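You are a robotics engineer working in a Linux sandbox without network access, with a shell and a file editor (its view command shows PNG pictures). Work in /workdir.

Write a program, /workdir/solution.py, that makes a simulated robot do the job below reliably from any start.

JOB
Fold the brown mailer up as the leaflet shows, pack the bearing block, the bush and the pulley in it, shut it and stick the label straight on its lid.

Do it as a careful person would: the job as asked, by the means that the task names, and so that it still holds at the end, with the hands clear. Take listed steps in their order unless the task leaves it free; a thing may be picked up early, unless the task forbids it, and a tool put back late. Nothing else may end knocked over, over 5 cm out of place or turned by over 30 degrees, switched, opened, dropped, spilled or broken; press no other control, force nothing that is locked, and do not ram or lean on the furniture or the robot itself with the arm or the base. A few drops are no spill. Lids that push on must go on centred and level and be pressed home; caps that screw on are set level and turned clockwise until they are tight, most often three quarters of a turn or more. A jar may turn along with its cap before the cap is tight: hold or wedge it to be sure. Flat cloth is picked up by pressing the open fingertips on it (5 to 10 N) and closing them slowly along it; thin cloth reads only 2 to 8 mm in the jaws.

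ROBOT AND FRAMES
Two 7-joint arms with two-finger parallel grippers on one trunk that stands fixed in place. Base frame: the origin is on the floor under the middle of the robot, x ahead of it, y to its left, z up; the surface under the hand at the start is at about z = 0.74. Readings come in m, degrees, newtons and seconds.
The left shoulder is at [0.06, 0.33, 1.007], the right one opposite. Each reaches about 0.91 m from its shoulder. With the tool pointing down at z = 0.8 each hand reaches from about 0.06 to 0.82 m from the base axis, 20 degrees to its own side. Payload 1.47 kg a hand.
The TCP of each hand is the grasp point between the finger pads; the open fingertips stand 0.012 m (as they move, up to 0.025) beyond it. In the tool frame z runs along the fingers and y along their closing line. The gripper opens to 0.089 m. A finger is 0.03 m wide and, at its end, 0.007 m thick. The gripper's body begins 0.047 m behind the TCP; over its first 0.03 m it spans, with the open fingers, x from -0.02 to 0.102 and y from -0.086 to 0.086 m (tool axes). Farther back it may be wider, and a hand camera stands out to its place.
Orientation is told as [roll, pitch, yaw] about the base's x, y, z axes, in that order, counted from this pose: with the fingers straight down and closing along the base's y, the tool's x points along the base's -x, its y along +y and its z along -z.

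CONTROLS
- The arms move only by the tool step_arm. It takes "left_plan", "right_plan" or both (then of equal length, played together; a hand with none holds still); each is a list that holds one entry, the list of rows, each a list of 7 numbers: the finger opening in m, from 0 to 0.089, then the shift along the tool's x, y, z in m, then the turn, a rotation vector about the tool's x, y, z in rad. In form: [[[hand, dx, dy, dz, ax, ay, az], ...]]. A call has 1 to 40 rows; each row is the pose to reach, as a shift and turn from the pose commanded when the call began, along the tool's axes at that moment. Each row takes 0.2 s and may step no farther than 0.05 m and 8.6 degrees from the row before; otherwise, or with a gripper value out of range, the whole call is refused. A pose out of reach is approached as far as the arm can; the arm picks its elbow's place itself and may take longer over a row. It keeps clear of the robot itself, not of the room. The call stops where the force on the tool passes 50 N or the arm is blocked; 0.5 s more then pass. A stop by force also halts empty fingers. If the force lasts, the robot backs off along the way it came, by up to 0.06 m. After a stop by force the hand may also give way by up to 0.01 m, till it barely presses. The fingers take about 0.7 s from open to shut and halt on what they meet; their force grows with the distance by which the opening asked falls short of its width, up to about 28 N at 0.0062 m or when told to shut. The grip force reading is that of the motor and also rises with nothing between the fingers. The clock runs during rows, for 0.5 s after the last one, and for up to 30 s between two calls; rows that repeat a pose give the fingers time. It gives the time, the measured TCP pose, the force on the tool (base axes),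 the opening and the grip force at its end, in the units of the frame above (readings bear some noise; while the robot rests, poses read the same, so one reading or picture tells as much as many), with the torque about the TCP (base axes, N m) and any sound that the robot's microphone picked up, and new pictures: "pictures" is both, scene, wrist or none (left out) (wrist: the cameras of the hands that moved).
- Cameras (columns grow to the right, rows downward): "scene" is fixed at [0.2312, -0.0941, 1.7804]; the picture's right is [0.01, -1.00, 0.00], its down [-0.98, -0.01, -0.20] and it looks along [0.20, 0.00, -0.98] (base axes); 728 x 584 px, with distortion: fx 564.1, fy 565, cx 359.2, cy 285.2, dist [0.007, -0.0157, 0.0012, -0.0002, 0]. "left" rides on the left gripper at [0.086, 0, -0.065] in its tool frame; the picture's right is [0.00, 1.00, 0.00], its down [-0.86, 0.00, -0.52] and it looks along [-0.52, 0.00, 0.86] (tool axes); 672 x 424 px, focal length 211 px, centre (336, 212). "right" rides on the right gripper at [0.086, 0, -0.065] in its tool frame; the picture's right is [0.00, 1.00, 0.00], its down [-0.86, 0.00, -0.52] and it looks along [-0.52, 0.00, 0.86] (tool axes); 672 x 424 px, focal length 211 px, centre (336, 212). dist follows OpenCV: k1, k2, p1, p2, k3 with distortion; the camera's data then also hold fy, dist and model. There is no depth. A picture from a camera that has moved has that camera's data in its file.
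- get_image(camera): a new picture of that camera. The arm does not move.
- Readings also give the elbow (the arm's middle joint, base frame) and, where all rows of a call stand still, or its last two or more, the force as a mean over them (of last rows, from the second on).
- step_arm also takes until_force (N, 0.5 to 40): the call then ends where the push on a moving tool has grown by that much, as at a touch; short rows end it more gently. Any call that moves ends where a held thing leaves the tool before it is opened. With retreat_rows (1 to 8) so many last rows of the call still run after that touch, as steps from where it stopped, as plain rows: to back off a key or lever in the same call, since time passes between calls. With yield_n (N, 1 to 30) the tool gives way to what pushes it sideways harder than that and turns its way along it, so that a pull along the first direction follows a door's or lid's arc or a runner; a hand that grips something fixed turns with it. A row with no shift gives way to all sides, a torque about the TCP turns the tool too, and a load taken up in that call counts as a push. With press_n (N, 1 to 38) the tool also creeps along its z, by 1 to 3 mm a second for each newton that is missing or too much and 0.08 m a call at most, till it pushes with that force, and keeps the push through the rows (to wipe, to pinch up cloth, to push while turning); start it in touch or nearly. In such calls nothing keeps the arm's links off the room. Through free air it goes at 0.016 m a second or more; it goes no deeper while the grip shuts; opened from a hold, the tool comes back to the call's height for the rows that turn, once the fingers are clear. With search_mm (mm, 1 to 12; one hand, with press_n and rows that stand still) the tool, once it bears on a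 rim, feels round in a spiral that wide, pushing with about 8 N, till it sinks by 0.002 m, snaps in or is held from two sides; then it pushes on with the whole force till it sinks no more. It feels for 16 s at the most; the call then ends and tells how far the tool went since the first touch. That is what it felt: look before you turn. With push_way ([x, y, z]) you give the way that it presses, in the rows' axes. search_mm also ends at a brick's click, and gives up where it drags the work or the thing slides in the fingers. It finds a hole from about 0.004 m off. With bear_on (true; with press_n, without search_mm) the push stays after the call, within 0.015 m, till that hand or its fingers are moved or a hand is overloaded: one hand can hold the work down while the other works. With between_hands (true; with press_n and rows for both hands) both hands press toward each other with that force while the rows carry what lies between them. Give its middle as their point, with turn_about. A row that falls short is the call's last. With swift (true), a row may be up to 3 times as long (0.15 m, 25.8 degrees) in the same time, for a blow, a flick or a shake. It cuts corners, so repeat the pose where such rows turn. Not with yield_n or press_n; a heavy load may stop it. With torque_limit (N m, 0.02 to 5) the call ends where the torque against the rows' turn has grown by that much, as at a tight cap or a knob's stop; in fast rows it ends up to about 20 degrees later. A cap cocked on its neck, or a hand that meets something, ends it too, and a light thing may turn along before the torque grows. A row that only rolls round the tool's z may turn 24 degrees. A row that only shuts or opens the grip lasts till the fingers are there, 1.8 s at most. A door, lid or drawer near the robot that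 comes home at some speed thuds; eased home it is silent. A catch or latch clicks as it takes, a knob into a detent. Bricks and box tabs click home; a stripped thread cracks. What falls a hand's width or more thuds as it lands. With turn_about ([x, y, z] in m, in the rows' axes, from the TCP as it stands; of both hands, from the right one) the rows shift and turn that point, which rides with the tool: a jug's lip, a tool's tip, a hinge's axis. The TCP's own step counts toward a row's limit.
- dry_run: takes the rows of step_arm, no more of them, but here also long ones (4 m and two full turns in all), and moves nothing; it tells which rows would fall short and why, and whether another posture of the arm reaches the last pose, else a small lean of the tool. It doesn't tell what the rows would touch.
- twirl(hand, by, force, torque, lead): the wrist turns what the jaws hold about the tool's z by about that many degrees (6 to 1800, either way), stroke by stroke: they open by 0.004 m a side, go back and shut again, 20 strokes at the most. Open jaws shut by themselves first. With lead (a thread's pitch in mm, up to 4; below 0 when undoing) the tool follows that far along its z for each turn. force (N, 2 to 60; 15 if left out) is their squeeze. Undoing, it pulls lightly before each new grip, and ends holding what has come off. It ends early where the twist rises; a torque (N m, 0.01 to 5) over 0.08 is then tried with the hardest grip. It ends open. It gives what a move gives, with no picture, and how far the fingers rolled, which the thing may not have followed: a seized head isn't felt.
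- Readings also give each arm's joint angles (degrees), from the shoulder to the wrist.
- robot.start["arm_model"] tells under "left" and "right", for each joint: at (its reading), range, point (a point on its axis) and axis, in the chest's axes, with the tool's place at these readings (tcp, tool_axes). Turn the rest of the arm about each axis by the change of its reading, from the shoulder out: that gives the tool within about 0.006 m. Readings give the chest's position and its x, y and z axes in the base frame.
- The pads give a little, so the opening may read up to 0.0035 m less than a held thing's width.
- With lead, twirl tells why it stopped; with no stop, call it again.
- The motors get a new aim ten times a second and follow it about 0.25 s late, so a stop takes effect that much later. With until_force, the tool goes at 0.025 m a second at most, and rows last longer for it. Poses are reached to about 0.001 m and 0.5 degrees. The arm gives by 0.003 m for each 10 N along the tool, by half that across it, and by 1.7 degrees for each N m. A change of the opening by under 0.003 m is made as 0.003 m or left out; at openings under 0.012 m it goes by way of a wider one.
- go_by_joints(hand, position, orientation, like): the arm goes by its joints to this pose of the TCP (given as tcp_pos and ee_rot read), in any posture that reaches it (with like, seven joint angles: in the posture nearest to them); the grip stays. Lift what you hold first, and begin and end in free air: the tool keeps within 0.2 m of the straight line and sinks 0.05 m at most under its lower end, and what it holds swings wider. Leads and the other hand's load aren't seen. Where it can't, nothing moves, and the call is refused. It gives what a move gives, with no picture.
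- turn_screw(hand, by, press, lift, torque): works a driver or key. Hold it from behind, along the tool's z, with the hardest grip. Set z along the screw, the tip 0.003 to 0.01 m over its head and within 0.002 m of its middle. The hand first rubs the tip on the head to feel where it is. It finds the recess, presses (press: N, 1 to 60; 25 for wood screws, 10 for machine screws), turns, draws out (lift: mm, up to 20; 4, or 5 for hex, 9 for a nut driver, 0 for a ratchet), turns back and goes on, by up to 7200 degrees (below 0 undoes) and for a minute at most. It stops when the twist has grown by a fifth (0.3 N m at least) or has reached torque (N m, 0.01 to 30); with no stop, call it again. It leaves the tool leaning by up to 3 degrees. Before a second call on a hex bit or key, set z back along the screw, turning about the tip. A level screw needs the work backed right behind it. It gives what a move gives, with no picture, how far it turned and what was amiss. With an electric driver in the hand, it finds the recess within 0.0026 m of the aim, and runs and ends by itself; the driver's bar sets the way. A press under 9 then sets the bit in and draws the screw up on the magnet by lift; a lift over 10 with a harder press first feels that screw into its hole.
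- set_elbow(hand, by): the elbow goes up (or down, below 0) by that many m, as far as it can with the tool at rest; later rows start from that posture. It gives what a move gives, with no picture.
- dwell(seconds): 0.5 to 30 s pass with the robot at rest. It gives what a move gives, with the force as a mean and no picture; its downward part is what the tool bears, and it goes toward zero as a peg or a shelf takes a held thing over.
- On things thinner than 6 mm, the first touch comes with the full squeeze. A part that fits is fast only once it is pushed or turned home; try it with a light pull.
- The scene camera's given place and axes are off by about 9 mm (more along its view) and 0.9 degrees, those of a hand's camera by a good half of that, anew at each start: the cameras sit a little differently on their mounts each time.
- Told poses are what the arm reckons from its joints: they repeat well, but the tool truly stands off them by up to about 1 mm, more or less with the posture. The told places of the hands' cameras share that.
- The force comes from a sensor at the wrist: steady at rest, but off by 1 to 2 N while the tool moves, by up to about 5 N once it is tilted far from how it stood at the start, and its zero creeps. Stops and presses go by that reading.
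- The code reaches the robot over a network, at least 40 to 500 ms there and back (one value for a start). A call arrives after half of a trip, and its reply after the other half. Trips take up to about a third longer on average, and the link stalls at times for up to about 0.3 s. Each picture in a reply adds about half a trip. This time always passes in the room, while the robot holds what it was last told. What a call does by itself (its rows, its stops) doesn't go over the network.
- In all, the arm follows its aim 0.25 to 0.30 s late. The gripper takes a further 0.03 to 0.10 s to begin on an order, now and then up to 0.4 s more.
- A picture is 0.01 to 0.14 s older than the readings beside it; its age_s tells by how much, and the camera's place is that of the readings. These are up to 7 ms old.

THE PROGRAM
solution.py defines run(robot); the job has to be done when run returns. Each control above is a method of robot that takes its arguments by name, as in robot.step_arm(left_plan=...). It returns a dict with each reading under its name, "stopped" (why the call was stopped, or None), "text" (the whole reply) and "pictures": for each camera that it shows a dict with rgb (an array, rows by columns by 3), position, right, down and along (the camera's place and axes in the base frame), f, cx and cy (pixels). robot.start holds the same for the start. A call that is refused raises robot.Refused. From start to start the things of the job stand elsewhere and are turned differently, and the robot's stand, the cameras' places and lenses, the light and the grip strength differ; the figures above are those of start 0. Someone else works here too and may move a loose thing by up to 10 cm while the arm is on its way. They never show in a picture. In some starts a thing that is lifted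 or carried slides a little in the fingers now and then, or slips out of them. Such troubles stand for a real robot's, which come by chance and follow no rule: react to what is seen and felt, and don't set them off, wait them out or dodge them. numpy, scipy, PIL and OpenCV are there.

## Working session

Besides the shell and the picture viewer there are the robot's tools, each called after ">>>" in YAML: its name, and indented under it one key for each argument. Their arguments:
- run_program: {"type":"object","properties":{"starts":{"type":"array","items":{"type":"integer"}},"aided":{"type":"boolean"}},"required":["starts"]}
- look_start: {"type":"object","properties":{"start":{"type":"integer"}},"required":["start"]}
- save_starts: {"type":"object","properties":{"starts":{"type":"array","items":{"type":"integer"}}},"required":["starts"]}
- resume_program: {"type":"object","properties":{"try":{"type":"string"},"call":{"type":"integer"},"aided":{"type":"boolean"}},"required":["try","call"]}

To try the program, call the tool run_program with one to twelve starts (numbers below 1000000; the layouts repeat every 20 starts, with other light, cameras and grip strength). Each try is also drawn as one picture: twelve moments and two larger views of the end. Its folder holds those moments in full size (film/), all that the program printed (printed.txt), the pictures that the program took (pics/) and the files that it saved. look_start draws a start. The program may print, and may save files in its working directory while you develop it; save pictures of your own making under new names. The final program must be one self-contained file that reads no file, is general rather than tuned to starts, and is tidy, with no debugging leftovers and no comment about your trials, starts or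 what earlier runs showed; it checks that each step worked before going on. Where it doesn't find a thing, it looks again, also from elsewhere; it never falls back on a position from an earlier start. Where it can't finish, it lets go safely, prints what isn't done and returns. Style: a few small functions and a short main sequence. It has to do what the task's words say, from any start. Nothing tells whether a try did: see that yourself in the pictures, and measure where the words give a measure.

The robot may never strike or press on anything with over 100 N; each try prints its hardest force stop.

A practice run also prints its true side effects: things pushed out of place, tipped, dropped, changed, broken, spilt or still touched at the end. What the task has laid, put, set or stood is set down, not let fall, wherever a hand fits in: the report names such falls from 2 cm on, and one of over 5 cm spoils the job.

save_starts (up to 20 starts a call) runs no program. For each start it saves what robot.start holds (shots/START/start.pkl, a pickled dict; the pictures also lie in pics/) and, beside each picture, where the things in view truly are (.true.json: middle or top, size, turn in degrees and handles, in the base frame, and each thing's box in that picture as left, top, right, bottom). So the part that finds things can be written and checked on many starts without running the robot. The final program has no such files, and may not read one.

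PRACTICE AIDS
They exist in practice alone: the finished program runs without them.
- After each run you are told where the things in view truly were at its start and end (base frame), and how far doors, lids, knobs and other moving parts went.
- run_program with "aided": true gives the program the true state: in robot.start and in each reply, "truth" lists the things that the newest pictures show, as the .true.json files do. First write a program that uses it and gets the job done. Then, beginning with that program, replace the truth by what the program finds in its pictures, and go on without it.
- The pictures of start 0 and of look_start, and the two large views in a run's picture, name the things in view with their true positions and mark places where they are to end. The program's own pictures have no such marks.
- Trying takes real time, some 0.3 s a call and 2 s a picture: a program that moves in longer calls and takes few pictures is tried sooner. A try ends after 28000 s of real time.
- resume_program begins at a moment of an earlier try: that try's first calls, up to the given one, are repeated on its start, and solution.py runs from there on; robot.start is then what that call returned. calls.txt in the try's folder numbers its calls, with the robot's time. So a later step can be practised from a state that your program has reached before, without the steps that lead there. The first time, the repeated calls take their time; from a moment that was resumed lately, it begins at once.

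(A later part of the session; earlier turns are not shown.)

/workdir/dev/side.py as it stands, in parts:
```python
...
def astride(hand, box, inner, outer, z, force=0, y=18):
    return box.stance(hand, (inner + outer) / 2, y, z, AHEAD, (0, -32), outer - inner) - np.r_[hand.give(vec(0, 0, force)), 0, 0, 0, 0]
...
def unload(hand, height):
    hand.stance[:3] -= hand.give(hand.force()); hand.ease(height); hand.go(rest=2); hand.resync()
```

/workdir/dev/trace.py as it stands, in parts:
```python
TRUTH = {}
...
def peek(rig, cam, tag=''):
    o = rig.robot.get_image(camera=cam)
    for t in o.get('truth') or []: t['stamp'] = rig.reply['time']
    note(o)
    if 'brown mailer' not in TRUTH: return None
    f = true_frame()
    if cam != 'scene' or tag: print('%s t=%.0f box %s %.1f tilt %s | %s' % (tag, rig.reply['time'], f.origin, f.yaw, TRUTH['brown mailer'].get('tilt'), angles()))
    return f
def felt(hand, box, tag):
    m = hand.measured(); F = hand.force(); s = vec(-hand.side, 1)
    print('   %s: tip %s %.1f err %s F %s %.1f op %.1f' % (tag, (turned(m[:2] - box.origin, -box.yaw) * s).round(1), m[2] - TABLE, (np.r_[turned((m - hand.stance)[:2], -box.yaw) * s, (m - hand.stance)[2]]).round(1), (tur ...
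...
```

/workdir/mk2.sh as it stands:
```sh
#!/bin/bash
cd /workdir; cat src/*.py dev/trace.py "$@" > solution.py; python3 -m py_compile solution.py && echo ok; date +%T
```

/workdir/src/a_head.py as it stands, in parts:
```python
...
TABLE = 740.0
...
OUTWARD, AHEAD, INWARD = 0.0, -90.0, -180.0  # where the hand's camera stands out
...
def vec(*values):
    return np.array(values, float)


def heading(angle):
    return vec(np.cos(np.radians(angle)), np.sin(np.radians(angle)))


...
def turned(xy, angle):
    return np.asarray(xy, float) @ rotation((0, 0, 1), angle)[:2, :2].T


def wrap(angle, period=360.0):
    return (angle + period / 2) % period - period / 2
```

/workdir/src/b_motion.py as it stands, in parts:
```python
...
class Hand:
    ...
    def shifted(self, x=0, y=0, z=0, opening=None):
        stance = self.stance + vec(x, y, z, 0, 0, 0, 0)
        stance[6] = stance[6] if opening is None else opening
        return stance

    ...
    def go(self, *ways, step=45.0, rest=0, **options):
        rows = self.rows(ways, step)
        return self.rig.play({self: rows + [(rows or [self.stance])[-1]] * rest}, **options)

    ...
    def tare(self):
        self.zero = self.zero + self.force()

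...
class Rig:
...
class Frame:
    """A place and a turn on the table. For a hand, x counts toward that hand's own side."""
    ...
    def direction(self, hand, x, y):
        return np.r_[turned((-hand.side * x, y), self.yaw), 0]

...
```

```bash
cd /workdir && ls runs/063_start16 runs/063_start16/pics runs/063_start16/film && tail -5 runs/063_start16/calls.txt && cat t1.py && cat mont.py && cat rect.py | head -60
```

```text
runs/063_start16:
calls.txt
film
film.png
pics
printed.txt
solution.py

runs/063_start16/film:
00_264s.png
01_264s.png
02_281s.png
03_281s.png
04_281s.png
05_296s.png
06_296s.png
07_316s.png
08_316s.png
09_316s.png
10_332s.png
11_332s.png

runs/063_start16/pics:
201_left.json
201_left.png
207_right.json
207_right.png
217_right.json
217_right.png
219_right.json
219_right.png
221_right.json
221_right.png
224_right.json
224_right.png
226_right.json
226_right.png
228_right.json
228_right.png
230_right.json
230_right.png
232_right.json
232_right.png
234_right.json
234_right.png
187 326.1 s get_image
188 328.4 s step_arm
189 328.7 s get_image
190 331.2 s step_arm
191 331.4 s get_image
exec(open('dev/lib0.py').read()); exec(open('dev/kin.py').read())
d=pickle.load(open('shots/17/start.pkl','rb'))
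K={h:Kin(d['arm_model'][h],np.array(d['chest position'])) for h in ('left','right')}
for h in K:
    p,R,P,A=K[h].fk(np.zeros(7)); print(h,p,'\n',R,'\n',P,'\n',A)
p,R,P,A=K['right'].fk(np.radians([24.1, 11.5, 23.2, 143.5, -10.1, 26.2, -128.1])); print(p,Rot.from_matrix(R@DOWN).as_euler('xyz',degrees=True),P)
# rectified blank
def rectify(f,c,yaw,z=0.743,s=3):
    im=cv2.imread(f+'.png'); k=json.load(open(f+'.json'))
    xs,ys=np.meshgrid(np.arange(-250,250,1/s),np.arange(300,-140,-1/s))
    P=(np.stack([xs,ys,0*xs],-1)/1000)@rz(yaw).T+[c[0],c[1],z]-k['position']
    w=P@k['along']; u=k['cx']+k['f']*(P@k['right'])/w; v=k['cy']+k['f']*(P@k['down'])/w
    return cv2.remap(im,u.astype('f4'),v.astype('f4'),cv2.INTER_CUBIC)
a=rectify('runs/003_start17/pics/001_right',(0.473,0.022),-85.6)
for x in range(-250,251,50): cv2.line(a,((x+250)*3,0),((x+250)*3,10),(0,0,255)); cv2.putText(a,str(x),((x+250)*3,25),0,0.5,(0,0,255))
for y in range(-100,301,50): cv2.line(a,(0,(300-y)*3),(10,(300-y)*3),(0,0,255)); cv2.putText(a,str(y),(12,(300-y)*3),0,0.5,(0,0,255))
cv2.imwrite('pics/a.png',a)
import sys,glob
from PIL import Image
# usage: mont.py cols scale files...
cols=int(sys.argv[1]); sc=float(sys.argv[2]); ims=[]
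for f in sys.argv[3:]:
    box=None
    if ':' in f: f,b=f.split(':'); box=tuple(map(int,b.split(',')))
    for ff in sorted(glob.glob(f)):
        im=Image.open(ff).convert('RGB')
        if box: im=im.crop(box)
        ims.append(im.resize((int(im.width*sc),int(im.height*sc)),Image.LANCZOS))
w=max(i.width for i in ims); h=max(i.height for i in ims)
W=Image.new('RGB',(w*cols,h*((len(ims)+cols-1)//cols)))
for i,im in enumerate(ims): W.paste(im,((i%cols)*w,(i//cols)*h))
W.save('/workdir/pics/a.png'); print(W.size,len(ims))
import cv2, numpy as np
C={1:[(424.5,15),(659.5,102.5),(555,310.5),(353,199)],5:[(539,29),(762,160),(589,388),(391,238)],
 2:[(439,90),(611,175),(527,332),(378,226)],3:[(483,121),(639,223),(531,385),(409,259)],11:[(473,123),(647,247),(533,398),(402,260)],15:[(513,-10),(698,94),(575,278),(420,150)]}
out=[]
for s,c in C.items():
    im=cv2.imread(f'shots/{s}/pics/000_scene.png')
    H=cv2.getPerspectiveTransform(np.float32(c),np.float32([(0,0),(640,0),(640,560),(0,560)]))
    out.append(cv2.warpPerspective(im,H,(640,560),flags=cv2.INTER_CUBIC))
cv2.imwrite('pics/leafs.png',np.vstack([np.hstack(out[:3]),np.hstack(out[3:])]))
```

View /workdir/pics/leaf5.png

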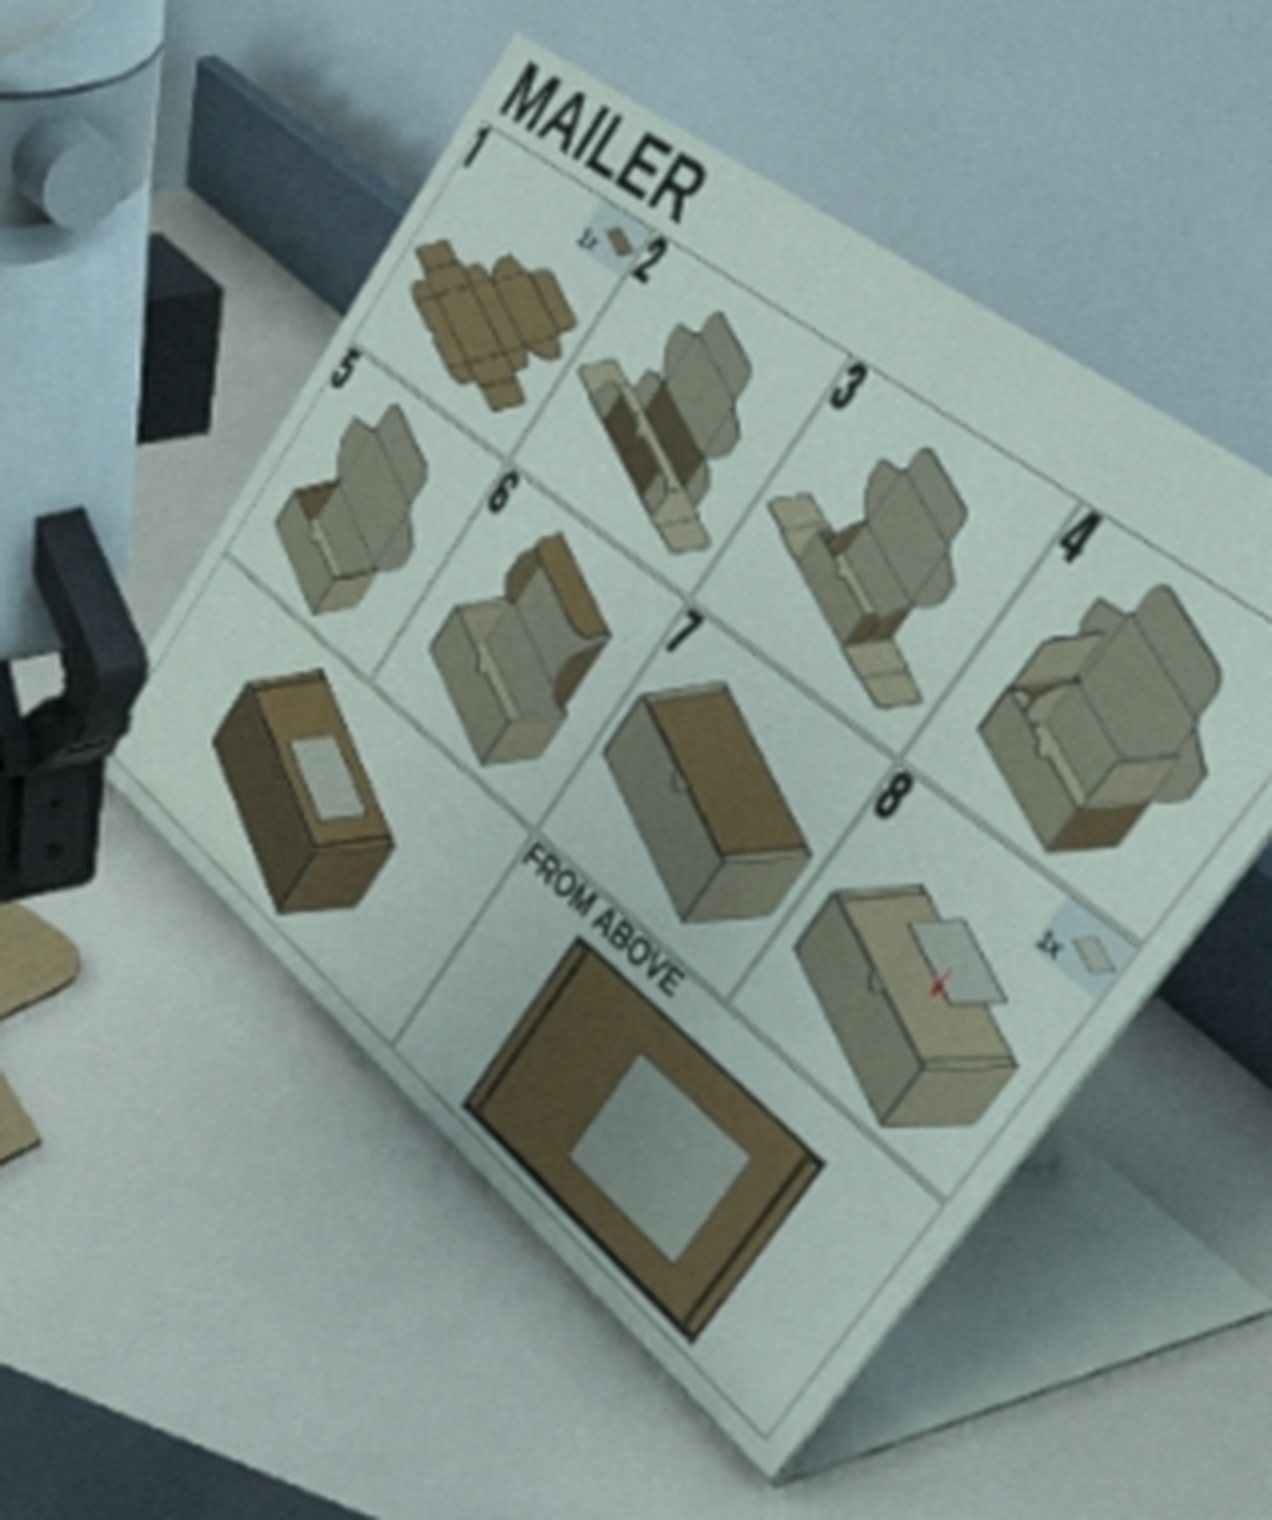

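```bash
cd /workdir && cat > t3.py <<'EOF'
import cv2, numpy as np, json
def rz(a):
    a=np.radians(a); return np.array([[np.cos(a),-np.sin(a),0],[np.sin(a),np.cos(a),0],[0,0,1]])
def rectify(f,c,yaw,z=0.743,s=4):
    im=cv2.imread(f+'.png'); k=json.load(open(f+'.json'))
    xs,ys=np.meshgrid(np.arange(-160,160,1/s),np.arange(290,40,-1/s))
    P=(np.stack([xs,ys,0*xs],-1)/1000)@rz(yaw).T+[c[0],c[1],z]-k['position']
    w=P@k['along']; u=k['cx']+k['f']*(P@k['right'])/w; v=k['cy']+k['f']*(P@k['down'])/w
    return cv2.remap(im,u.astype('f4'),v.astype('f4'),cv2.INTER_CUBIC)
a=rectify('runs/003_start17/pics/001_right',(0.473,0.022),-85.6)
for x in range(-160,161,20): cv2.line(a,((x+160)*4,0),((x+160)*4,1000),(0,0,255)); cv2.putText(a,str(x),((x+160)*4,25),0,0.5,(0,0,255))
for y in range(40,291,20): cv2.line(a,(0,(290-y)*4),(1280,(290-y)*4),(0,0,255)); cv2.putText(a,str(y),(12,(290-y)*4),0,0.5,(0,0,255))
cv2.imwrite('pics/a.png',a)
EOF
python3 t3.py; python3 - <<'EOF'
import json
t=json.load(open('/workdir/shots/16/pics/000_scene.true.json'))
for e in (t if isinstance(t,list) else t['things']): print(e)
EOF
```

```text
{'name': 'brown mailer', 'centre': [0.513, 0.027, 0.741], 'size': [0.196, 0.108, 0.003], 'yaw': 136.0, 'tilt': 0, 'foot_top_z': [0.74, 0.743], 'box': [305, 209, 456, 303]}
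{'name': 'bearing block', 'centre': [0.321, 0.324, 0.748], 'size': [0.074, 0.038, 0.016], 'yaw': 22.0, 'tilt': 0, 'foot_top_z': [0.74, 0.756], 'box': [193, 133, 241, 167]}
{'name': 'brown mailer inside', 'top': [0.51, 0.024, 0.743], 'size': [0.152, 0.081], 'yaw': 136.0}
{'name': 'bush', 'centre': [0.435, 0.433, 0.748], 'size': [0.042, 0.042, 0.016], 'yaw': 132.0, 'tilt': 0, 'foot_top_z': [0.74, 0.756], 'box': [258, 91, 281, 110]}
{'name': 'pulley', 'centre': [0.582, 0.345, 0.748], 'size': [0.05, 0.05, 0.016], 'yaw': -136.0, 'tilt': 0, 'foot_top_z': [0.74, 0.756], 'box': [347, 101, 375, 126]}
{'name': 'label', 'centre': [0.416, -0.36, 0.815], 'size': [0.09, 0.066, 0.0], 'yaw': -90.0, 'tilt': 0, 'foot_top_z': [0.815, 0.816], 'box': [367, 445, 455, 541]}
{'name': 'brown mailer left back ear', 'centre': [0.54, -0.116, 0.741], 'handles': [[0.556, -0.126, 0.741]], 'moves': 'turns', 'axis': [-0.69, -0.72, 0.0], 'pivot': [0.522, -0.101, 0.741], 'now': 0.0, 'shut_open': [90.0, 0.0], 'box': [407, 303, 456, 341]}
{'name': 'brown mailer back wall', 'centre': [0.454, -0.035, 0.741], 'moves': 'turns', 'axis': [-0.72, 0.69, 0.0], 'pivot': [0.476, -0.012, 0.741], 'now': -0.0, 'shut_open': [90.0, 0.0], 'box': [285, 256, 425, 336]}
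{'name': 'brown mailer left lid wing', 'centre': [0.475, -0.171, 0.741], 'handles': [[0.484, -0.195, 0.741]], 'moves': 'turns', 'axis': [-0.69, -0.72, 0.0], 'pivot': [0.459, -0.154, 0.741], 'now': 0.0, 'shut_open': [90.0, 0.0], 'box': [370, 334, 423, 394]}
{'name': 'brown mailer lid', 'centre': [0.396, -0.095, 0.741], 'moves': 'turns', 'axis': [-0.72, 0.69, 0.0], 'pivot': [0.432, -0.057, 0.741], 'now': -0.0, 'shut_open': [90.0, 0.0], 'box': [251, 288, 401, 393]}
{'name': 'brown mailer left outer wall', 'centre': [0.607, -0.063, 0.741], 'moves': 'turns', 'axis': [-0.69, -0.72, 0.0], 'pivot': [0.584, -0.041, 0.741], 'now': -0.0, 'shut_open': [90.0, 0.0], 'box': [427, 251, 496, 321]}
{'name': 'brown mailer left wall top', 'centre': [0.632, -0.087, 0.741], 'moves': 'turns', 'axis': [-0.69, -0.72, 0.0], 'pivot': [0.629, -0.085, 0.741], 'now': 0.0, 'shut_open': [90.0, 0.0], 'box': [470, 267, 498, 320]}
{'name': 'brown mailer left inner wall', 'centre': [0.657, -0.111, 0.741], 'handles': [[0.673, -0.127, 0.741]], 'moves': 'turns', 'axis': [-0.69, -0.72, 0.0], 'pivot': [0.634, -0.089, 0.741], 'now': 0.0, 'shut_open': [90.0, 0.0], 'box': [474, 269, 538, 335]}
{'name': 'brown mailer tuck flap', 'centre': [0.34, -0.153, 0.741], 'handles': [[0.326, -0.167, 0.741]], 'moves': 'turns', 'axis': [-0.72, 0.69, 0.0], 'pivot': [0.359, -0.133, 0.741], 'now': -0.0, 'shut_open': [90.0, 0.0], 'box': [238, 344, 363, 422]}
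{'name': 'brown mailer left front ear', 'centre': [0.657, 0.006, 0.741], 'handles': [[0.667, -0.01, 0.741]], 'moves': 'turns', 'axis': [-0.69, -0.72, 0.0], 'pivot': [0.641, 0.024, 0.741], 'now': -0.0, 'shut_open': [90.0, 0.0], 'box': [454, 224, 495, 260]}
{'name': 'brown mailer right inner wall', 'centre': [0.369, 0.165, 0.741], 'handles': [[0.353, 0.181, 0.741]], 'moves': 'turns', 'axis': [0.69, 0.72, 0.0], 'pivot': [0.392, 0.144, 0.741], 'now': 0.0, 'shut_open': [90.0, 0.0], 'box': [233, 185, 299, 239]}
```

View /workdir/pics/a.png

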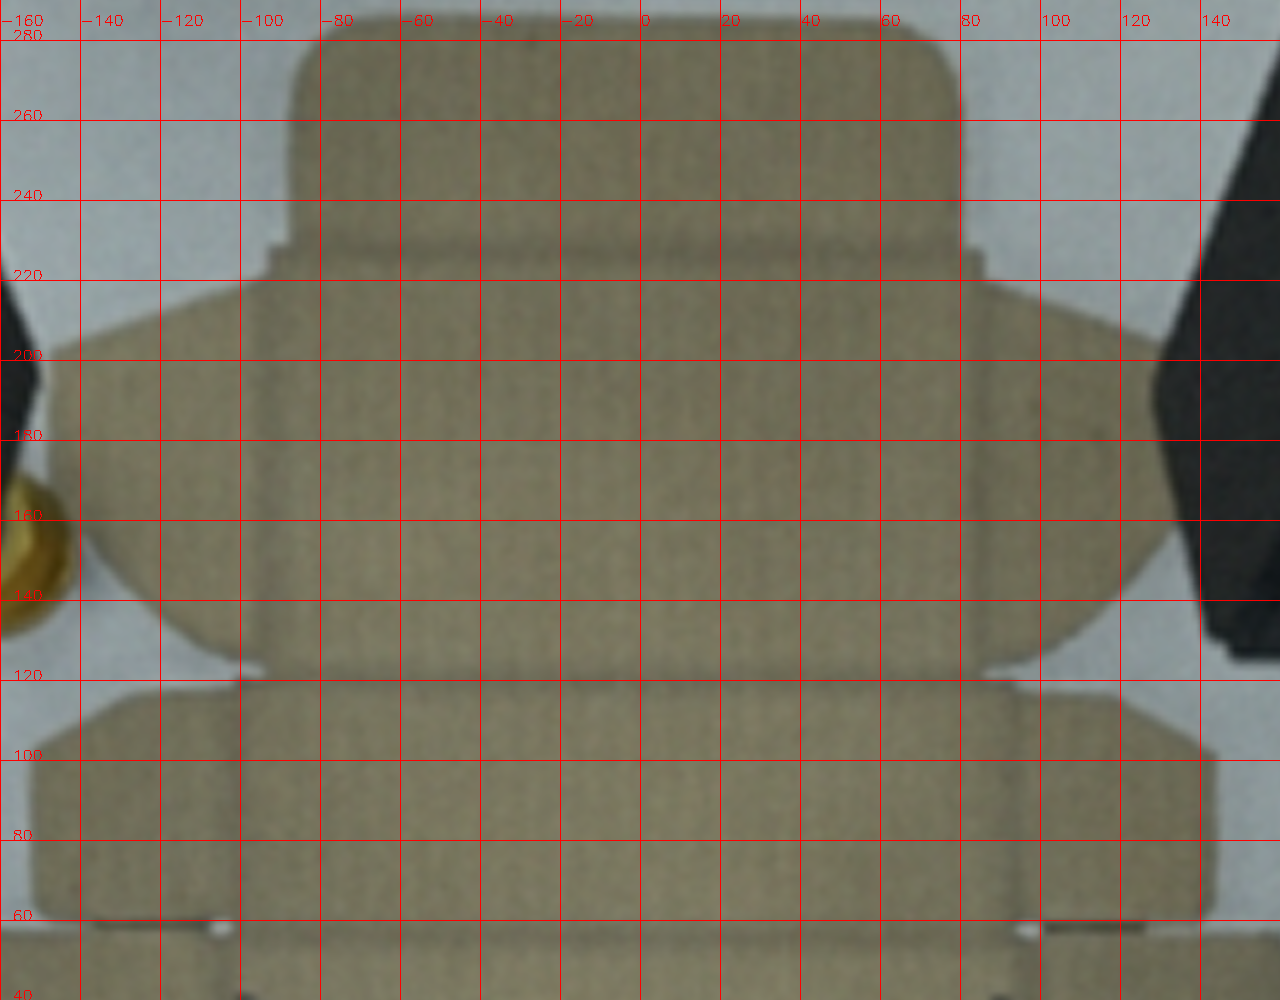

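```bash
cd /workdir && cat > dev/pack.py <<'EOF'
def part_pose(name):
    t = TRUTH[name]; return Frame(1000 * t['centre'][0], 1000 * t['centre'][1], 90 + wrap(t['yaw'], 180) * (name == 'bearing block'))
def pick(hand, part, width, depth=4):
    hand.go(*[part.stance(hand, 0, 0, z, AHEAD, opening=width + 24) for z in (110, 25, depth)], rest=1)
    hand.tare()
    hand.go(hand.shifted(opening=width - 8))
    felt(hand, part, 'grip')
    hand.go(hand.shifted(z=20), hand.shifted(z=110), rest=3)
    felt(hand, part, 'lifted')
def put(hand, box, x, y, width, lean, depth=4):
    def stance(z, opening=width - 8):
        return box.stance(hand, x, y, z, AHEAD, (0, -lean), opening)
    hand.go(stance(110) + np.r_[box.direction(hand, 0, -40), 0, 0, 0, 0], stance(75), stance(depth + 22), rest=2)
    hand.tare()
    touched = hand.go(stance(depth - 1), step=4, until_force=4)
    felt(hand, box, 'put %s' % touched); peek(hand.rig, hand.name, '')
    hand.go(hand.shifted(opening=width + 6))
    felt(hand, box, 'open')
    hand.go(hand.shifted(z=60), hand.shifted(*box.direction(hand, 0, -40)[:2], z=110))
EOF
cat > dev/m4.py <<'EOF'
def run(robot):
    rig = Rig(robot); L, R = rig.left, rig.right
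    box = peek(rig, 'left', 'start')
    for h in (L, R):
        h.go(h.shifted(opening=20)); unload(h, 90)
    R.go(box.stance(R, 150, -40, 230, AHEAD), box.stance(R, 170, -120, 250, OUTWARD, (55, 0), 89))
    L.go(box.stance(L, 0, -120, 200, OUTWARD, (0, 0), 45))
    peek(rig, 'right', '')
    L.go(box.stance(L, 200, -120, 200, AHEAD, (0, 0), 45))
    R.go(box.stance(R, 220, -60, 150, OUTWARD, (0, 0), 89))
    box = peek(rig, 'scene', 'x'); peek(rig, 'left', '')
    for name, width, x, y in (('bearing block', 38, 50, -4), ('bush', 42, -2, 14), ('pulley', 50, -47, -12)):
        pick(L, part_pose(name), width)
        put(L, box, x, y, width, 8)
        box = peek(rig, 'left', name)
        t = TRUTH[name]; print(name, turned(1000 * vec(*t['centre'][:2]) - box.origin, -box.yaw), t['centre'][2], t['yaw'], t['tilt'])
EOF
./mk2.sh dev/side.py dev/pack.py dev/m4.py
```

```text
ok
10:16:02
```

>>> resume_program:
  try: "063_start16"
  call: 190
  aided: true

```text
start 16: the program ran to its end; ended at 402 s after 41 calls; force stops 0; side effects: none; picture: runs/064_start16/film.png
truly, at the start (base frame, m): brown mailer middle [0.513, 0.027, 0.741], turned 136.0 degrees; bearing block middle [0.321, 0.324, 0.748], turned 22.0 degrees; brown mailer inside top [0.51, 0.024, 0.743], turned 136.0 degrees; bush middle [0.435, 0.433, 0.748], turned 132.0 degrees; pulley middle [0.582, 0.345, 0.748], turned -136.0 degrees; label middle [0.416, -0.36, 0.815], turned -90.0 degrees; brown mailer left back ear middle [0.54, -0.116, 0.741], turned to 0.0 degrees (shut 90.0, open 0.0); brown mailer back wall middle [0.454, -0.035, 0.741], turned to -0.0 degrees (shut 90.0, open 0.0); brown mailer left lid wing middle [0.475, -0.171, 0.741], turned to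 0.0 degrees (shut 90.0, open 0.0); brown mailer lid middle [0.396, -0.095, 0.741], turned to -0.0 degrees (shut 90.0, open 0.0); brown mailer left outer wall middle [0.607, -0.063, 0.741], turned to -0.0 degrees (shut 90.0, open 0.0); brown mailer left wall top middle [0.632, -0.087, 0.741], turned to 0.0 degrees (shut 90.0, open 0.0); brown mailer left inner wall middle [0.657, -0.111, 0.741], turned to 0.0 degrees (shut 90.0, open 0.0); brown mailer tuck flap middle [0.34, -0.153, 0.741], turned to -0.0 degrees (shut 90.0, open 0.0); brown mailer left front ear middle [0.657, 0.006, 0.741], turned to -0.0 degrees (shut 90.0, open 0.0); brown mailer right inner wall middle [0.369, 0.165, 0.741], turned to 0.0 degrees (shut 90.0, open 0.0)
truly, at the end (base frame, m): brown mailer middle [0.474, 0.045, 0.741], turned 105.0 degrees; bearing block middle [0.466, 0.094, 0.751], turned 14.0 degrees; brown mailer inside top [0.47, 0.044, 0.743], turned 105.0 degrees; pulley middle [0.496, 0.004, 0.751], turned -120.0 degrees; label middle [0.416, -0.36, 0.815], turned -90.0 degrees; brown mailer left wall top middle [0.498, -0.047, 0.805], turned to 88.4 degrees (shut 90.0, open 0.0); brown mailer lid middle [0.422, 0.031, 0.857], turned to 1.2 degrees (shut 90.0, open 0.0); brown mailer tuck flap middle [0.423, 0.031, 0.937], turned to -0.0 degrees (shut 90.0, open 0.0); brown mailer front wall middle [0.527, 0.059, 0.773], turned to 89.4 degrees (shut 90.0, open 0.0); brown mailer left lid wing middle [0.449, -0.076, 0.857], turned to -1.4 degrees (shut 90.0, open 0.0); brown mailer left inner wall middle [0.498, -0.044, 0.774], turned to 90.9 degrees (shut 90.0, open 0.0); brown mailer left outer wall middle [0.499, -0.05, 0.773], turned to 89.6 degrees (shut 90.0,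 open 0.0); brown mailer back wall middle [0.422, 0.031, 0.773], turned to 89.4 degrees (shut 90.0, open 0.0); brown mailer right wall top middle [0.45, 0.137, 0.805], turned to 90.1 degrees (shut 90.0, open 0.0); brown mailer right front ear middle [0.48, 0.145, 0.772], turned to 89.5 degrees (shut 90.0, open 0.0); brown mailer right inner wall middle [0.451, 0.133, 0.774], turned to 89.3 degrees (shut 90.0, open 0.0)
truly, parts that move: brown mailer left back ear turns from 90 (shut) to 0 (open) degrees: 0 at the start, 0 to 90.1 on the way, 89.5 at the end; brown mailer back wall turns from 90 (shut) to 0 (open) degrees: -0 at the start, -0 to 89.4 on the way, 89.4 at the end; brown mailer left lid wing turns from 90 (shut) to 0 (open) degrees: 0 at the start, -1.5 to 0 on the way, -1.4 at the end; brown mailer lid turns from 90 (shut) to 0 (open) degrees: -0 at the start, -1.9 to 1.5 on the way, 1.2 at the end; brown mailer left outer wall turns from 90 (shut) to 0 (open) degrees: -0 at the start, -0 to 90.4 on the way, 89.6 at the end; brown mailer left wall top turns from 90 (shut) to 0 (open) degrees: 0 at the start, -1.3 to 89.6 on the way, 88.4 at the end; brown mailer left inner wall turns from 90 (shut) to 0 (open) degrees: 0 at the start, 0 to 135.4 on the way, 90.9 at the end; brown mailer tuck flap turns from 90 (shut) to 0 (open) degrees: -0 at the start, -0 to -0 on the way, -0 at the end
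start t=331 box [475.  43.] 105.0 tilt 0 | bw=89 fw=89 lbe=90 lfe=90 liw=92 llw=-1 low=90 lwt=88 lid=1 rfe=90 riw=89 row=90
 t=348 box [476.  45.] 105.0 tilt 0 | fw=89 lfe=90 liw=91 llw=-1 lwt=88 lid=2 rfe=90 rwt=90
x t=354 box [476.  45.] 105.0 tilt 0 | llw=-1 low=90 lwt=88 lid=2 rfe=90 riw=89 row=90 rwt=90
 t=354 box [476.  45.] 105.0 tilt 0 | liw=91 llw=-1 low=90 lwt=88 lid=2 rfe=90 riw=89 row=90 rwt=90
   grip: tip [-0.1 -0.8] 2.4 err [-0.1 -0.8 -1.6] F [0. 0.] 0.0 op 38.0
   lifted: tip [-0.3 -0.6] 113.3 err [-0.3 -0.6 -0.7] F [0.5 0.5] -0.6 op 38.0
   put True: tip [49.9 -4.6] 15.8 err [0. 0. 0.] F [-0.1  0.2] 0.8 op 38.0
 t=366 box [475.  47.] 105.0 tilt 0 | bw=89 fw=89 liw=91 low=90 lwt=88 lid=2 riw=89 row=90 rwt=90
   open: tip [49.4 -5.2] 16.0 err [-0.5 -0.6  0.2] F [-0.4  0.2] 3.1 op 44.6
bearing block t=370 box [475.  49.] 105.1 tilt 0 | bw=89 fw=89 llw=-1 lwt=88 lid=2 riw=89 row=90 rwt=90
bearing block [46.49 -4.27] 0.751 16.0 0
   grip: tip [ 0.1 -1.4] 3.9 err [ 0.1 -1.4 -0.1] F [0.1 0.1] -0.1 op 34.3
   lifted: tip [ 0.4 -1.1] 114.1 err [ 0.4 -1.1  0.1] F [-0.1  0.5] 0.4 op 34.3
   put True: tip [-2.2 13.8] 10.7 err [0. 0. 0.] F [0.3 0.4] 0.7 op 34.3
 t=382 box [474.  48.] 105.0 tilt 0 | bw=89 fw=89 liw=91 llw=-1 low=90 lwt=88 lid=1 riw=89 row=90 rwt=90
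   open: tip [-2.1 14.3] 11.0 err [0.1 0.5 0.3] F [-0.5 -0.1] 1.2 op 47.2
bush t=386 box [473.  48.] 104.6 tilt 0 | bw=89 fw=89 liw=91 llw=-1 lwt=88 lid=1 riw=89 rwt=90
bush [382.11 -60.51] 0.748 132.0 0
   grip: tip [-0.2 -0.1] 4.3 err [-0.2 -0.1  0.3] F [0.1 0.1] -0.8 op 48.5
   lifted: tip [0.2 0. ] 113.9 err [ 0.2  0.  -0.1] F [-0.   0.4] -0.5 op 48.5
   put True: tip [-46.9 -11.7] 18.4 err [0. 0. 0.] F [0.2 0.4] 0.3 op 48.5
 t=398 box [473.  47.] 105.0 tilt 0 | bw=89 fw=89 liw=91 llw=-1 low=90 lwt=88 lid=1 riw=89 row=90 rwt=90
   open: tip [-47.1 -12.2] 20.2 err [-0.2 -0.5  1.8] F [1.2 0.2] 3.4 op 56.1
pulley t=402 box [474.  45.] 104.6 tilt 0 | bw=89 fw=89 liw=91 llw=-1 low=90 lwt=88 lid=1 riw=89 rwt=90
pulley [-45.22 -10.96] 0.751 -120.0 0
```

```bash
cd /workdir && ls runs/064_start16/pics/*.png && python3 mont.py 2 1.0 'runs/064_start16/pics/*.png' && grep -n . runs/064_start16/calls.txt | tail -42 | cut -d: -f2 | tr '\n' ';'
```

```text
runs/064_start16/pics/236_left.png
runs/064_start16/pics/246_right.png
runs/064_start16/pics/249_scene.png
runs/064_start16/pics/250_left.png
runs/064_start16/pics/256_left.png
runs/064_start16/pics/259_left.png
runs/064_start16/pics/266_left.png
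runs/064_start16/pics/269_left.png
runs/064_start16/pics/276_left.png
runs/064_start16/pics/279_left.png
(1456, 2920) 10
190 331.2 s step_arm;191 331.4 s get_image;192 333.1 s step_arm;193 334.8 s step_arm;194 336.0 s step_arm;195 337.2 s step_arm;196 339.1 s step_arm;197 340.3 s step_arm;198 344.5 s step_arm;199 347.9 s step_arm;200 348.1 s get_image;201 351.4 s step_arm;202 353.7 s step_arm;203 353.9 s get_image;204 354.2 s get_image;205 357.1 s step_arm;206 358.7 s step_arm;207 360.7 s step_arm;208 364.1 s step_arm;209 366.0 s step_arm;210 366.2 s get_image;211 367.9 s step_arm;212 369.5 s step_arm;213 369.7 s get_image;214 373.0 s step_arm;215 374.5 s step_arm;216 376.5 s step_arm;217 380.3 s step_arm;218 382.3 s step_arm;219 382.5 s get_image;220 384.2 s step_arm;221 385.8 s step_arm;222 386.0 s get_image;223 389.1 s step_arm;224 390.7 s step_arm;225 392.7 s step_arm;226 396.3 s step_arm;227 397.9 s step_arm;228 398.1 s get_image;229 399.7 s step_arm;230 401.5 s step_arm;231 401.8 s get_image;
```

View /workdir/pics/a.png

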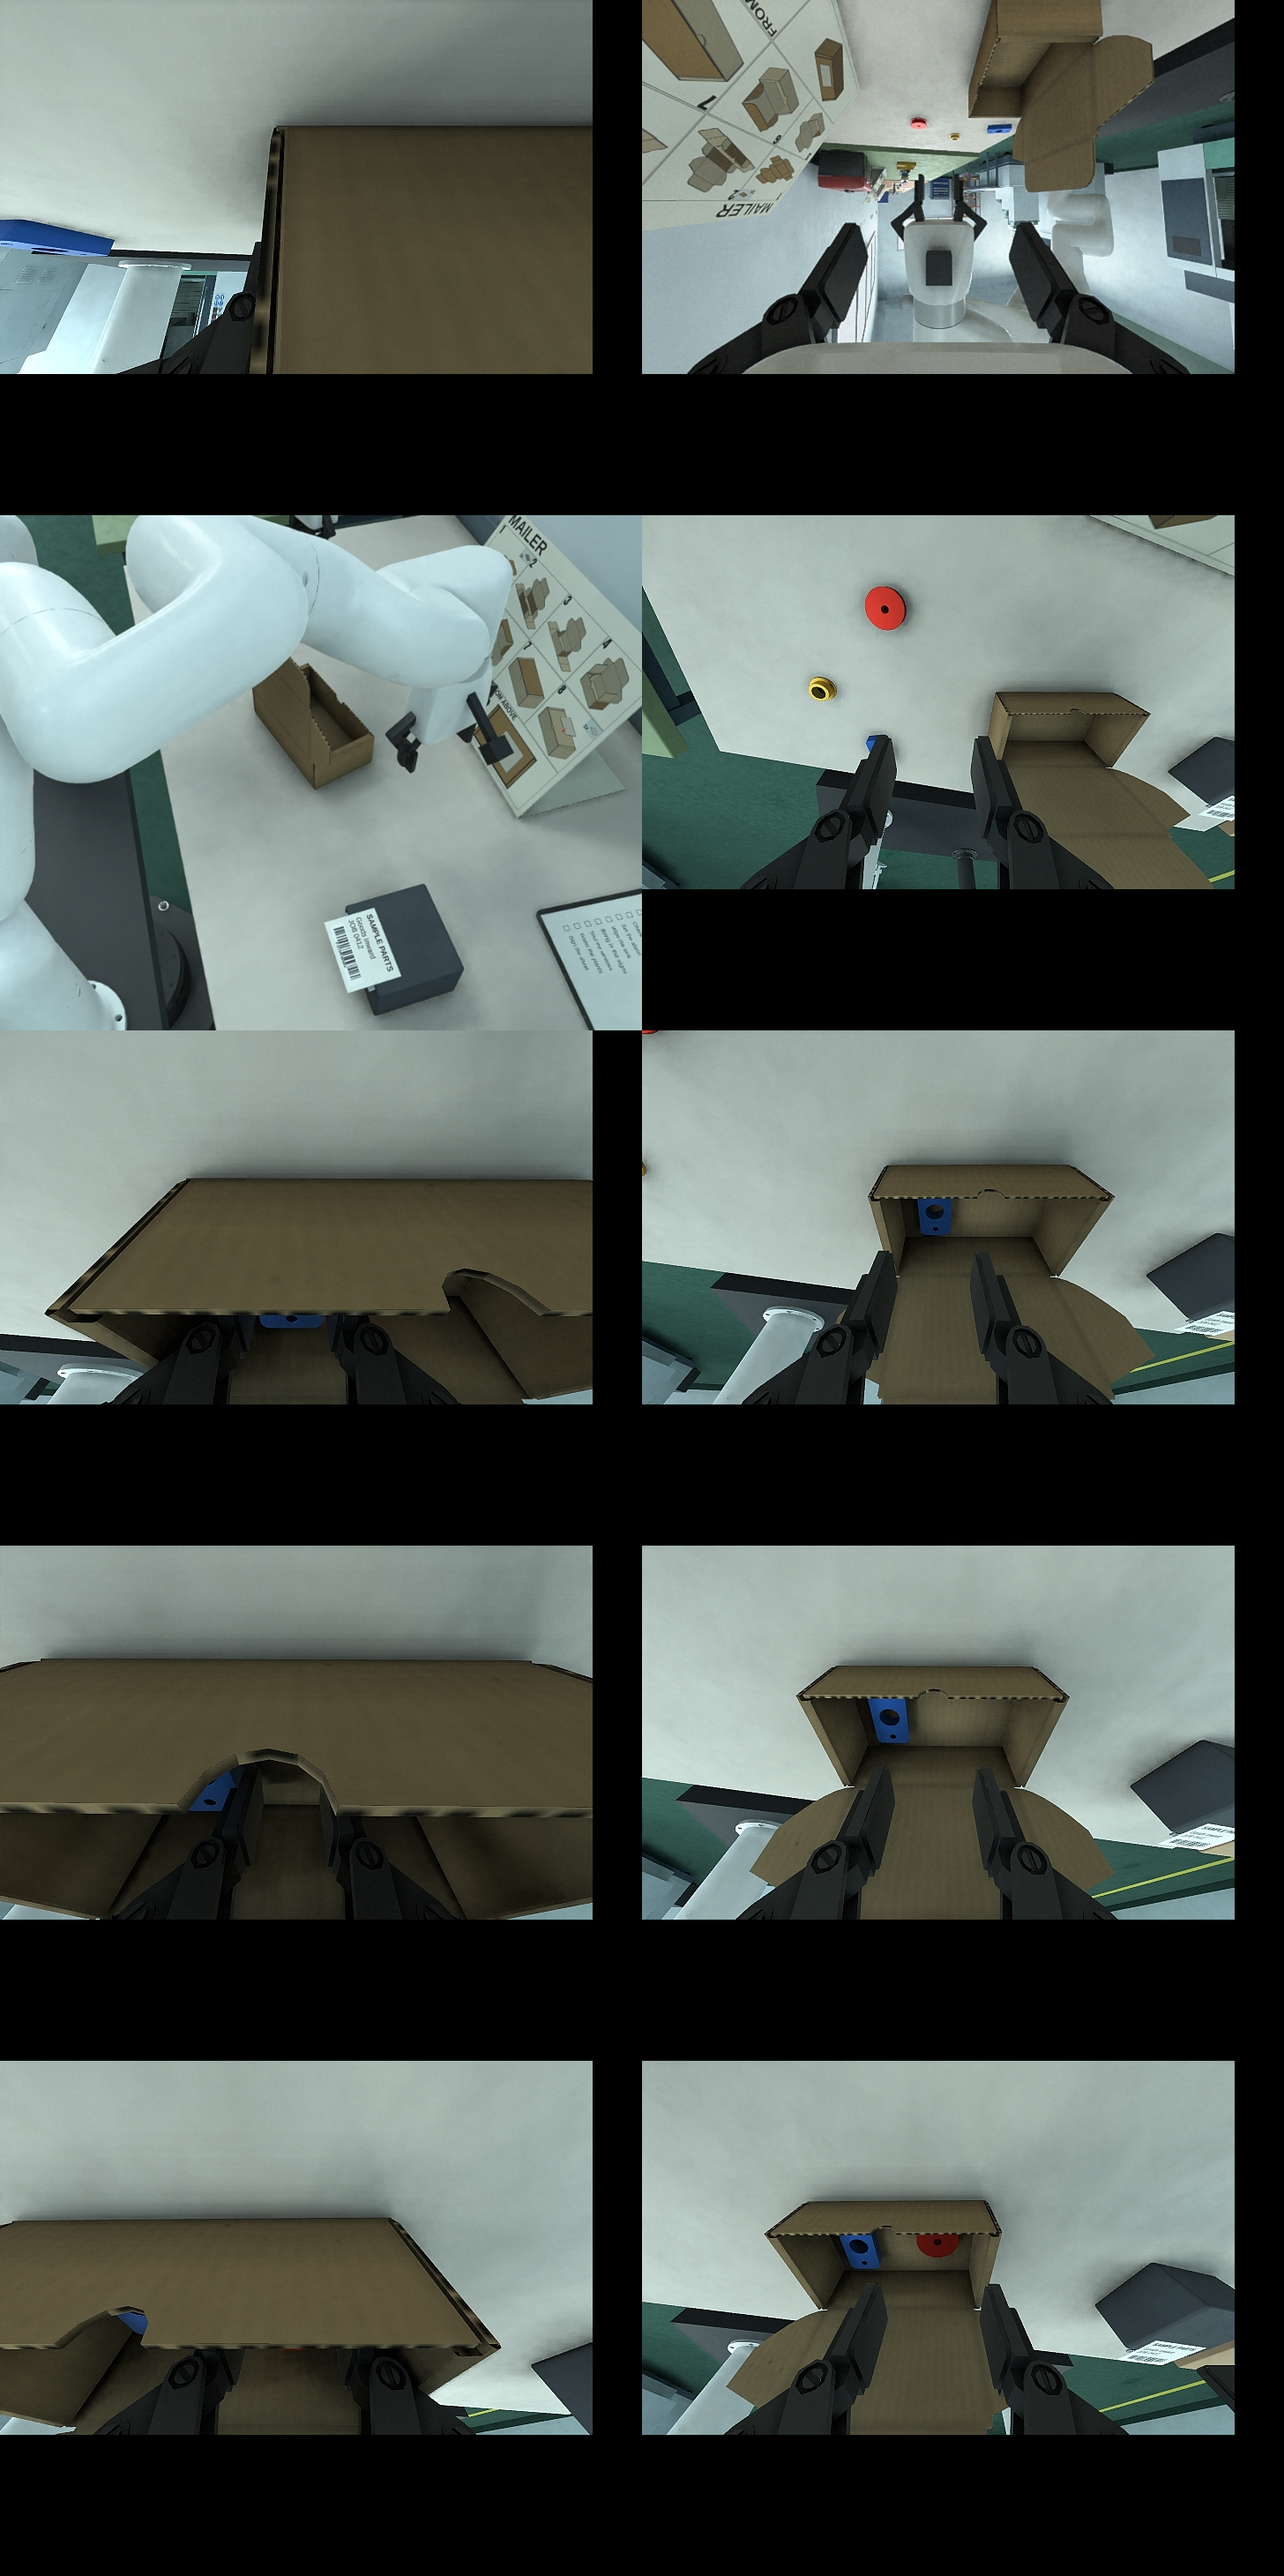

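```bash
cd /workdir && python3 - <<'EOF'
import cv2, numpy as np, json
from scipy.spatial.transform import Rotation
def rect(f,origin,ex,ey,xr,yr,s):
    im=cv2.imread(f+'.png'); k=json.load(open(f+'.json'))
    xs,ys=np.meshgrid(np.arange(*xr,1/s),np.arange(yr[1],yr[0],-1/s))
    P=(np.array(origin)+xs[...,None]*np.array(ex)+ys[...,None]*np.array(ey))/1000-k['position']
    w=P@k['along']; u=k['cx']+k['f']*(P@k['right'])/w; v=k['cy']+k['f']*(P@k['down'])/w
    a=cv2.remap(im,u.astype('f4'),v.astype('f4'),cv2.INTER_CUBIC)
    for x in range(xr[0],xr[1],20): cv2.line(a,((x-xr[0])*s,0),((x-xr[0])*s,2000),(0,0,255)); cv2.putText(a,str(x),((x-xr[0])*s,15),0,0.4,(0,0,255))
    for y in range(yr[0],yr[1],20): cv2.line(a,(0,(yr[1]-y)*s),(2000,(yr[1]-y)*s),(0,0,255)); cv2.putText(a,str(y),(2,(yr[1]-y)*s),0,0.4,(0,0,255))
    return a
c,s=np.cos(np.radians(105)),np.sin(np.radians(105))
o=np.array([475+120*s,43-120*c,940])
a=rect('runs/064_start16/pics/246_right',o-15*np.array([c,s,0]),(-s,c,0),(0,0,1),(-100,100),(-20,130),4)
b=cv2.resize(cv2.imread('runs/064_start16/pics/250_left.png')[170:230,175:235],(600,600),interpolation=cv2.INTER_CUBIC)
cv2.imwrite('pics/a.png',np.hstack([a,b]))
EOF
```

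```text
(no output)
```

View /workdir/pics/a.png

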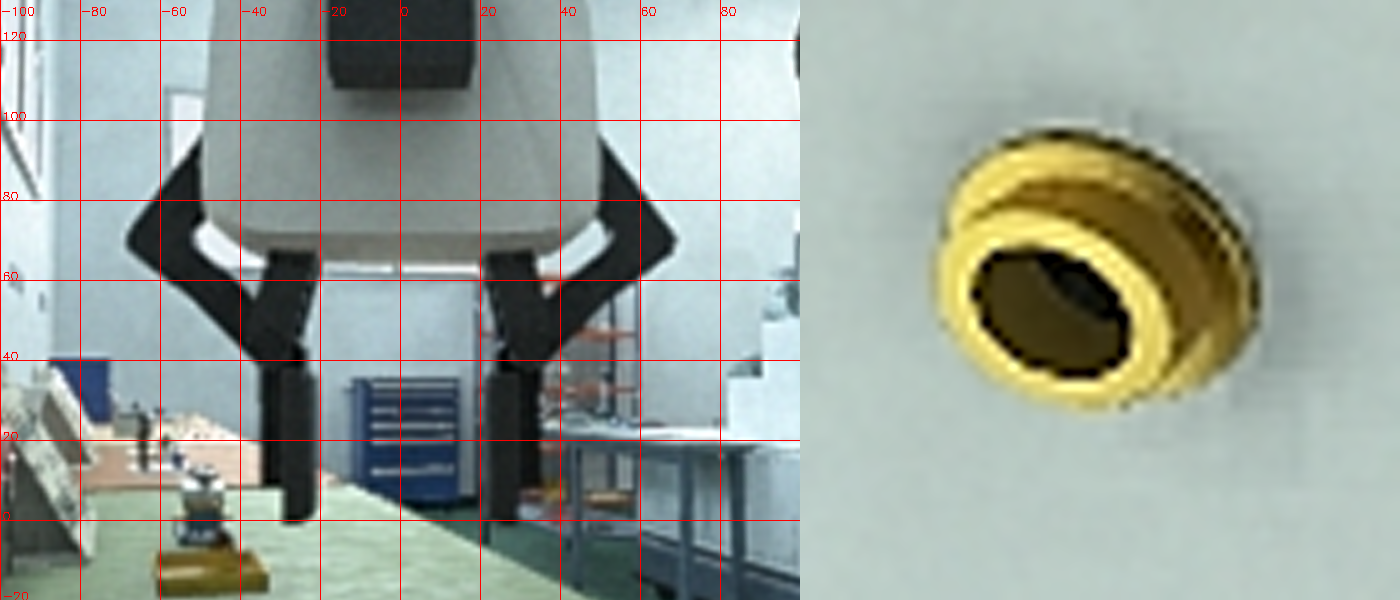

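```bash
cd /workdir && cat > dev/pack.py <<'EOF'
def part_pose(name):
    t = TRUTH[name]; return Frame(1000 * t['centre'][0], 1000 * t['centre'][1], 90 + wrap(t['yaw'], 180) * (name == 'bearing block'))
def pick(hand, part, width, y, lean, depth=3.5):
    hand.go(*[part.stance(hand, 0, y, z, AHEAD, (0, lean[1]), width + 30) for z in (110, 25, depth)], rest=1)
    hand.tare()
    hand.go(hand.shifted(opening=width - 9))
    felt(hand, part, 'grip')
    hand.go(hand.shifted(z=20), hand.shifted(z=110), rest=3)
    felt(hand, part, 'lifted')
def put(hand, box, x, y, width, lean, depth=3.5):
    def stance(z, opening=width - 9):
        return box.stance(hand, x + lean[0] / 57 * (z - depth) * 0.5, y, z, AHEAD, lean, opening)
    hand.go(stance(110) + np.r_[box.direction(hand, 0, -30), 0, 0, 0, 0], stance(75), stance(depth + 22), rest=2)
    hand.tare()
    touched = hand.go(stance(depth - 1), step=4, until_force=3)
    felt(hand, box, 'put %s' % touched)
    hand.go(hand.shifted(opening=width + 6))
    felt(hand, box, 'open')
    hand.go(stance(60, width + 6), stance(110, width + 6) + np.r_[box.direction(hand, 0, -40), 0, 0, 0, 0])
def pack(rig, box):
    L = rig.left
    for name, width, x, y, off, lean in (('bearing block', 38, 50, 3, -9, (-9, -5)), ('bush', 30, 0, 23, 0, (0, -18)), ('pulley', 50, -45, -9, 0, (9, -3))):
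        pick(L, part_pose(name), width, off, lean)
        put(L, box, x, y + off, width, lean)
        box = peek(rig, 'left', name)
        t = TRUTH[name]; print(name, turned(1000 * vec(*t['centre'][:2]) - box.origin, -box.yaw), t['centre'][2], t['yaw'], t['tilt'])
    return box
EOF
cat > dev/lid.py <<'EOF'
def centred(hand, box, x, y, z, *rest):
    stance = box.stance(hand, x, y, z, *rest)
    stance[2] = TABLE + z
    return stance
def hold_wall(hand, box):
    hand.go(astride(hand, box, 70, 115, 90), astride(hand, box, 78, 108, 24), astride(hand, box, 92, 98.5, 20), rest=2)
    hand.tare()
    hand.go(astride(hand, box, 92, 98.5, 8, 12), step=6, rest=2); felt(hand, box, 'hold')
def bend_tuck(hand, box, end=120):
    def stance(angle, x=62, opening=5):
        cos, sin = heading(angle)
        return centred(hand, box, x, 52 - 33 * sin, 169 + 33 * cos, INWARD + angle, (90, 0), opening)
    hand.go(stance(0, 130, 36), stance(0, 62, 36), stance(0), rest=2); hand.tare()
    felt(hand, box, 'at tuck'); peek(hand.rig, hand.name, '')
    hand.go(*[stance(a) for a in np.linspace(0, end, 16)[1:]], rest=2)
    felt(hand, box, 'tuck bent'); peek(hand.rig, hand.name, '')
    back = 0.6 * (end - 15)
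    hand.go(*[stance(a) for a in np.linspace(end, back, 5)[1:]], stance(back, 62, 24), stance(back, 150, 24))
    peek(hand.rig, hand.name, 'left')
def bend_wing(hand, box, end=180, turn=INWARD):
    def stance(angle, out=0.0):
        cos, sin = heading(angle)
        pad = 52.5 - 40 * sin + 1.5 * cos + np.interp(angle, (0, 40, 80, 100), (13, 8, 7, 0))
        opening = np.interp(angle, (100, 150, 180), (56, 27, 0)) if angle > 100 else 56
        return centred(hand, box, 93 + 40 * cos + 1.5 * sin + out, pad + opening / 2 - 2 * np.clip((angle - 150) / 30, 0, 1) * -1, 108 + out / 2, turn, (60, 0), opening)
    behind = stance(0) + np.r_[box.direction(hand, 0, 12), 0, 0, 0, 0]
    hand.go(stance(0, 60), behind + np.r_[box.direction(hand, 50, 0), 0, 0, 0, 0] + vec(0, 0, 30, 0, 0, 0, 0), behind, rest=2); hand.tare()
    peek(hand.rig, hand.name, 'behind')
    for a, b in ((0, 50), (50, 110), (110, 150), (150, end)):
        hand.go(*[stance(a) for a in np.linspace(a, b, 6)], step=12, rest=2)
        felt(hand, box, 'wing %d' % b); peek(hand.rig, hand.name, '')
    hand.go(*[stance(a) for a in (150, 130, 110, 90, 75)], stance(75, 50), step=25)
    peek(hand.rig, hand.name, 'left')
EOF
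cat > dev/m4.py <<'EOF'
def run(robot):
    rig = Rig(robot); L, R = rig.left, rig.right
    box = peek(rig, 'scene', 'x'); peek(rig, 'left', '')
    box = pack(rig, box)
    hold_wall(L, box)
    box = peek(rig, 'right', 'held')
    R.go(box.stance(R, 200, 20, 220, INWARD))
    bend_tuck(R, box)
    bend_wing(R, box)
EOF
./mk2.sh dev/side.py dev/pack.py dev/lid.py dev/m4.py
```

```text
ok
10:21:15
```

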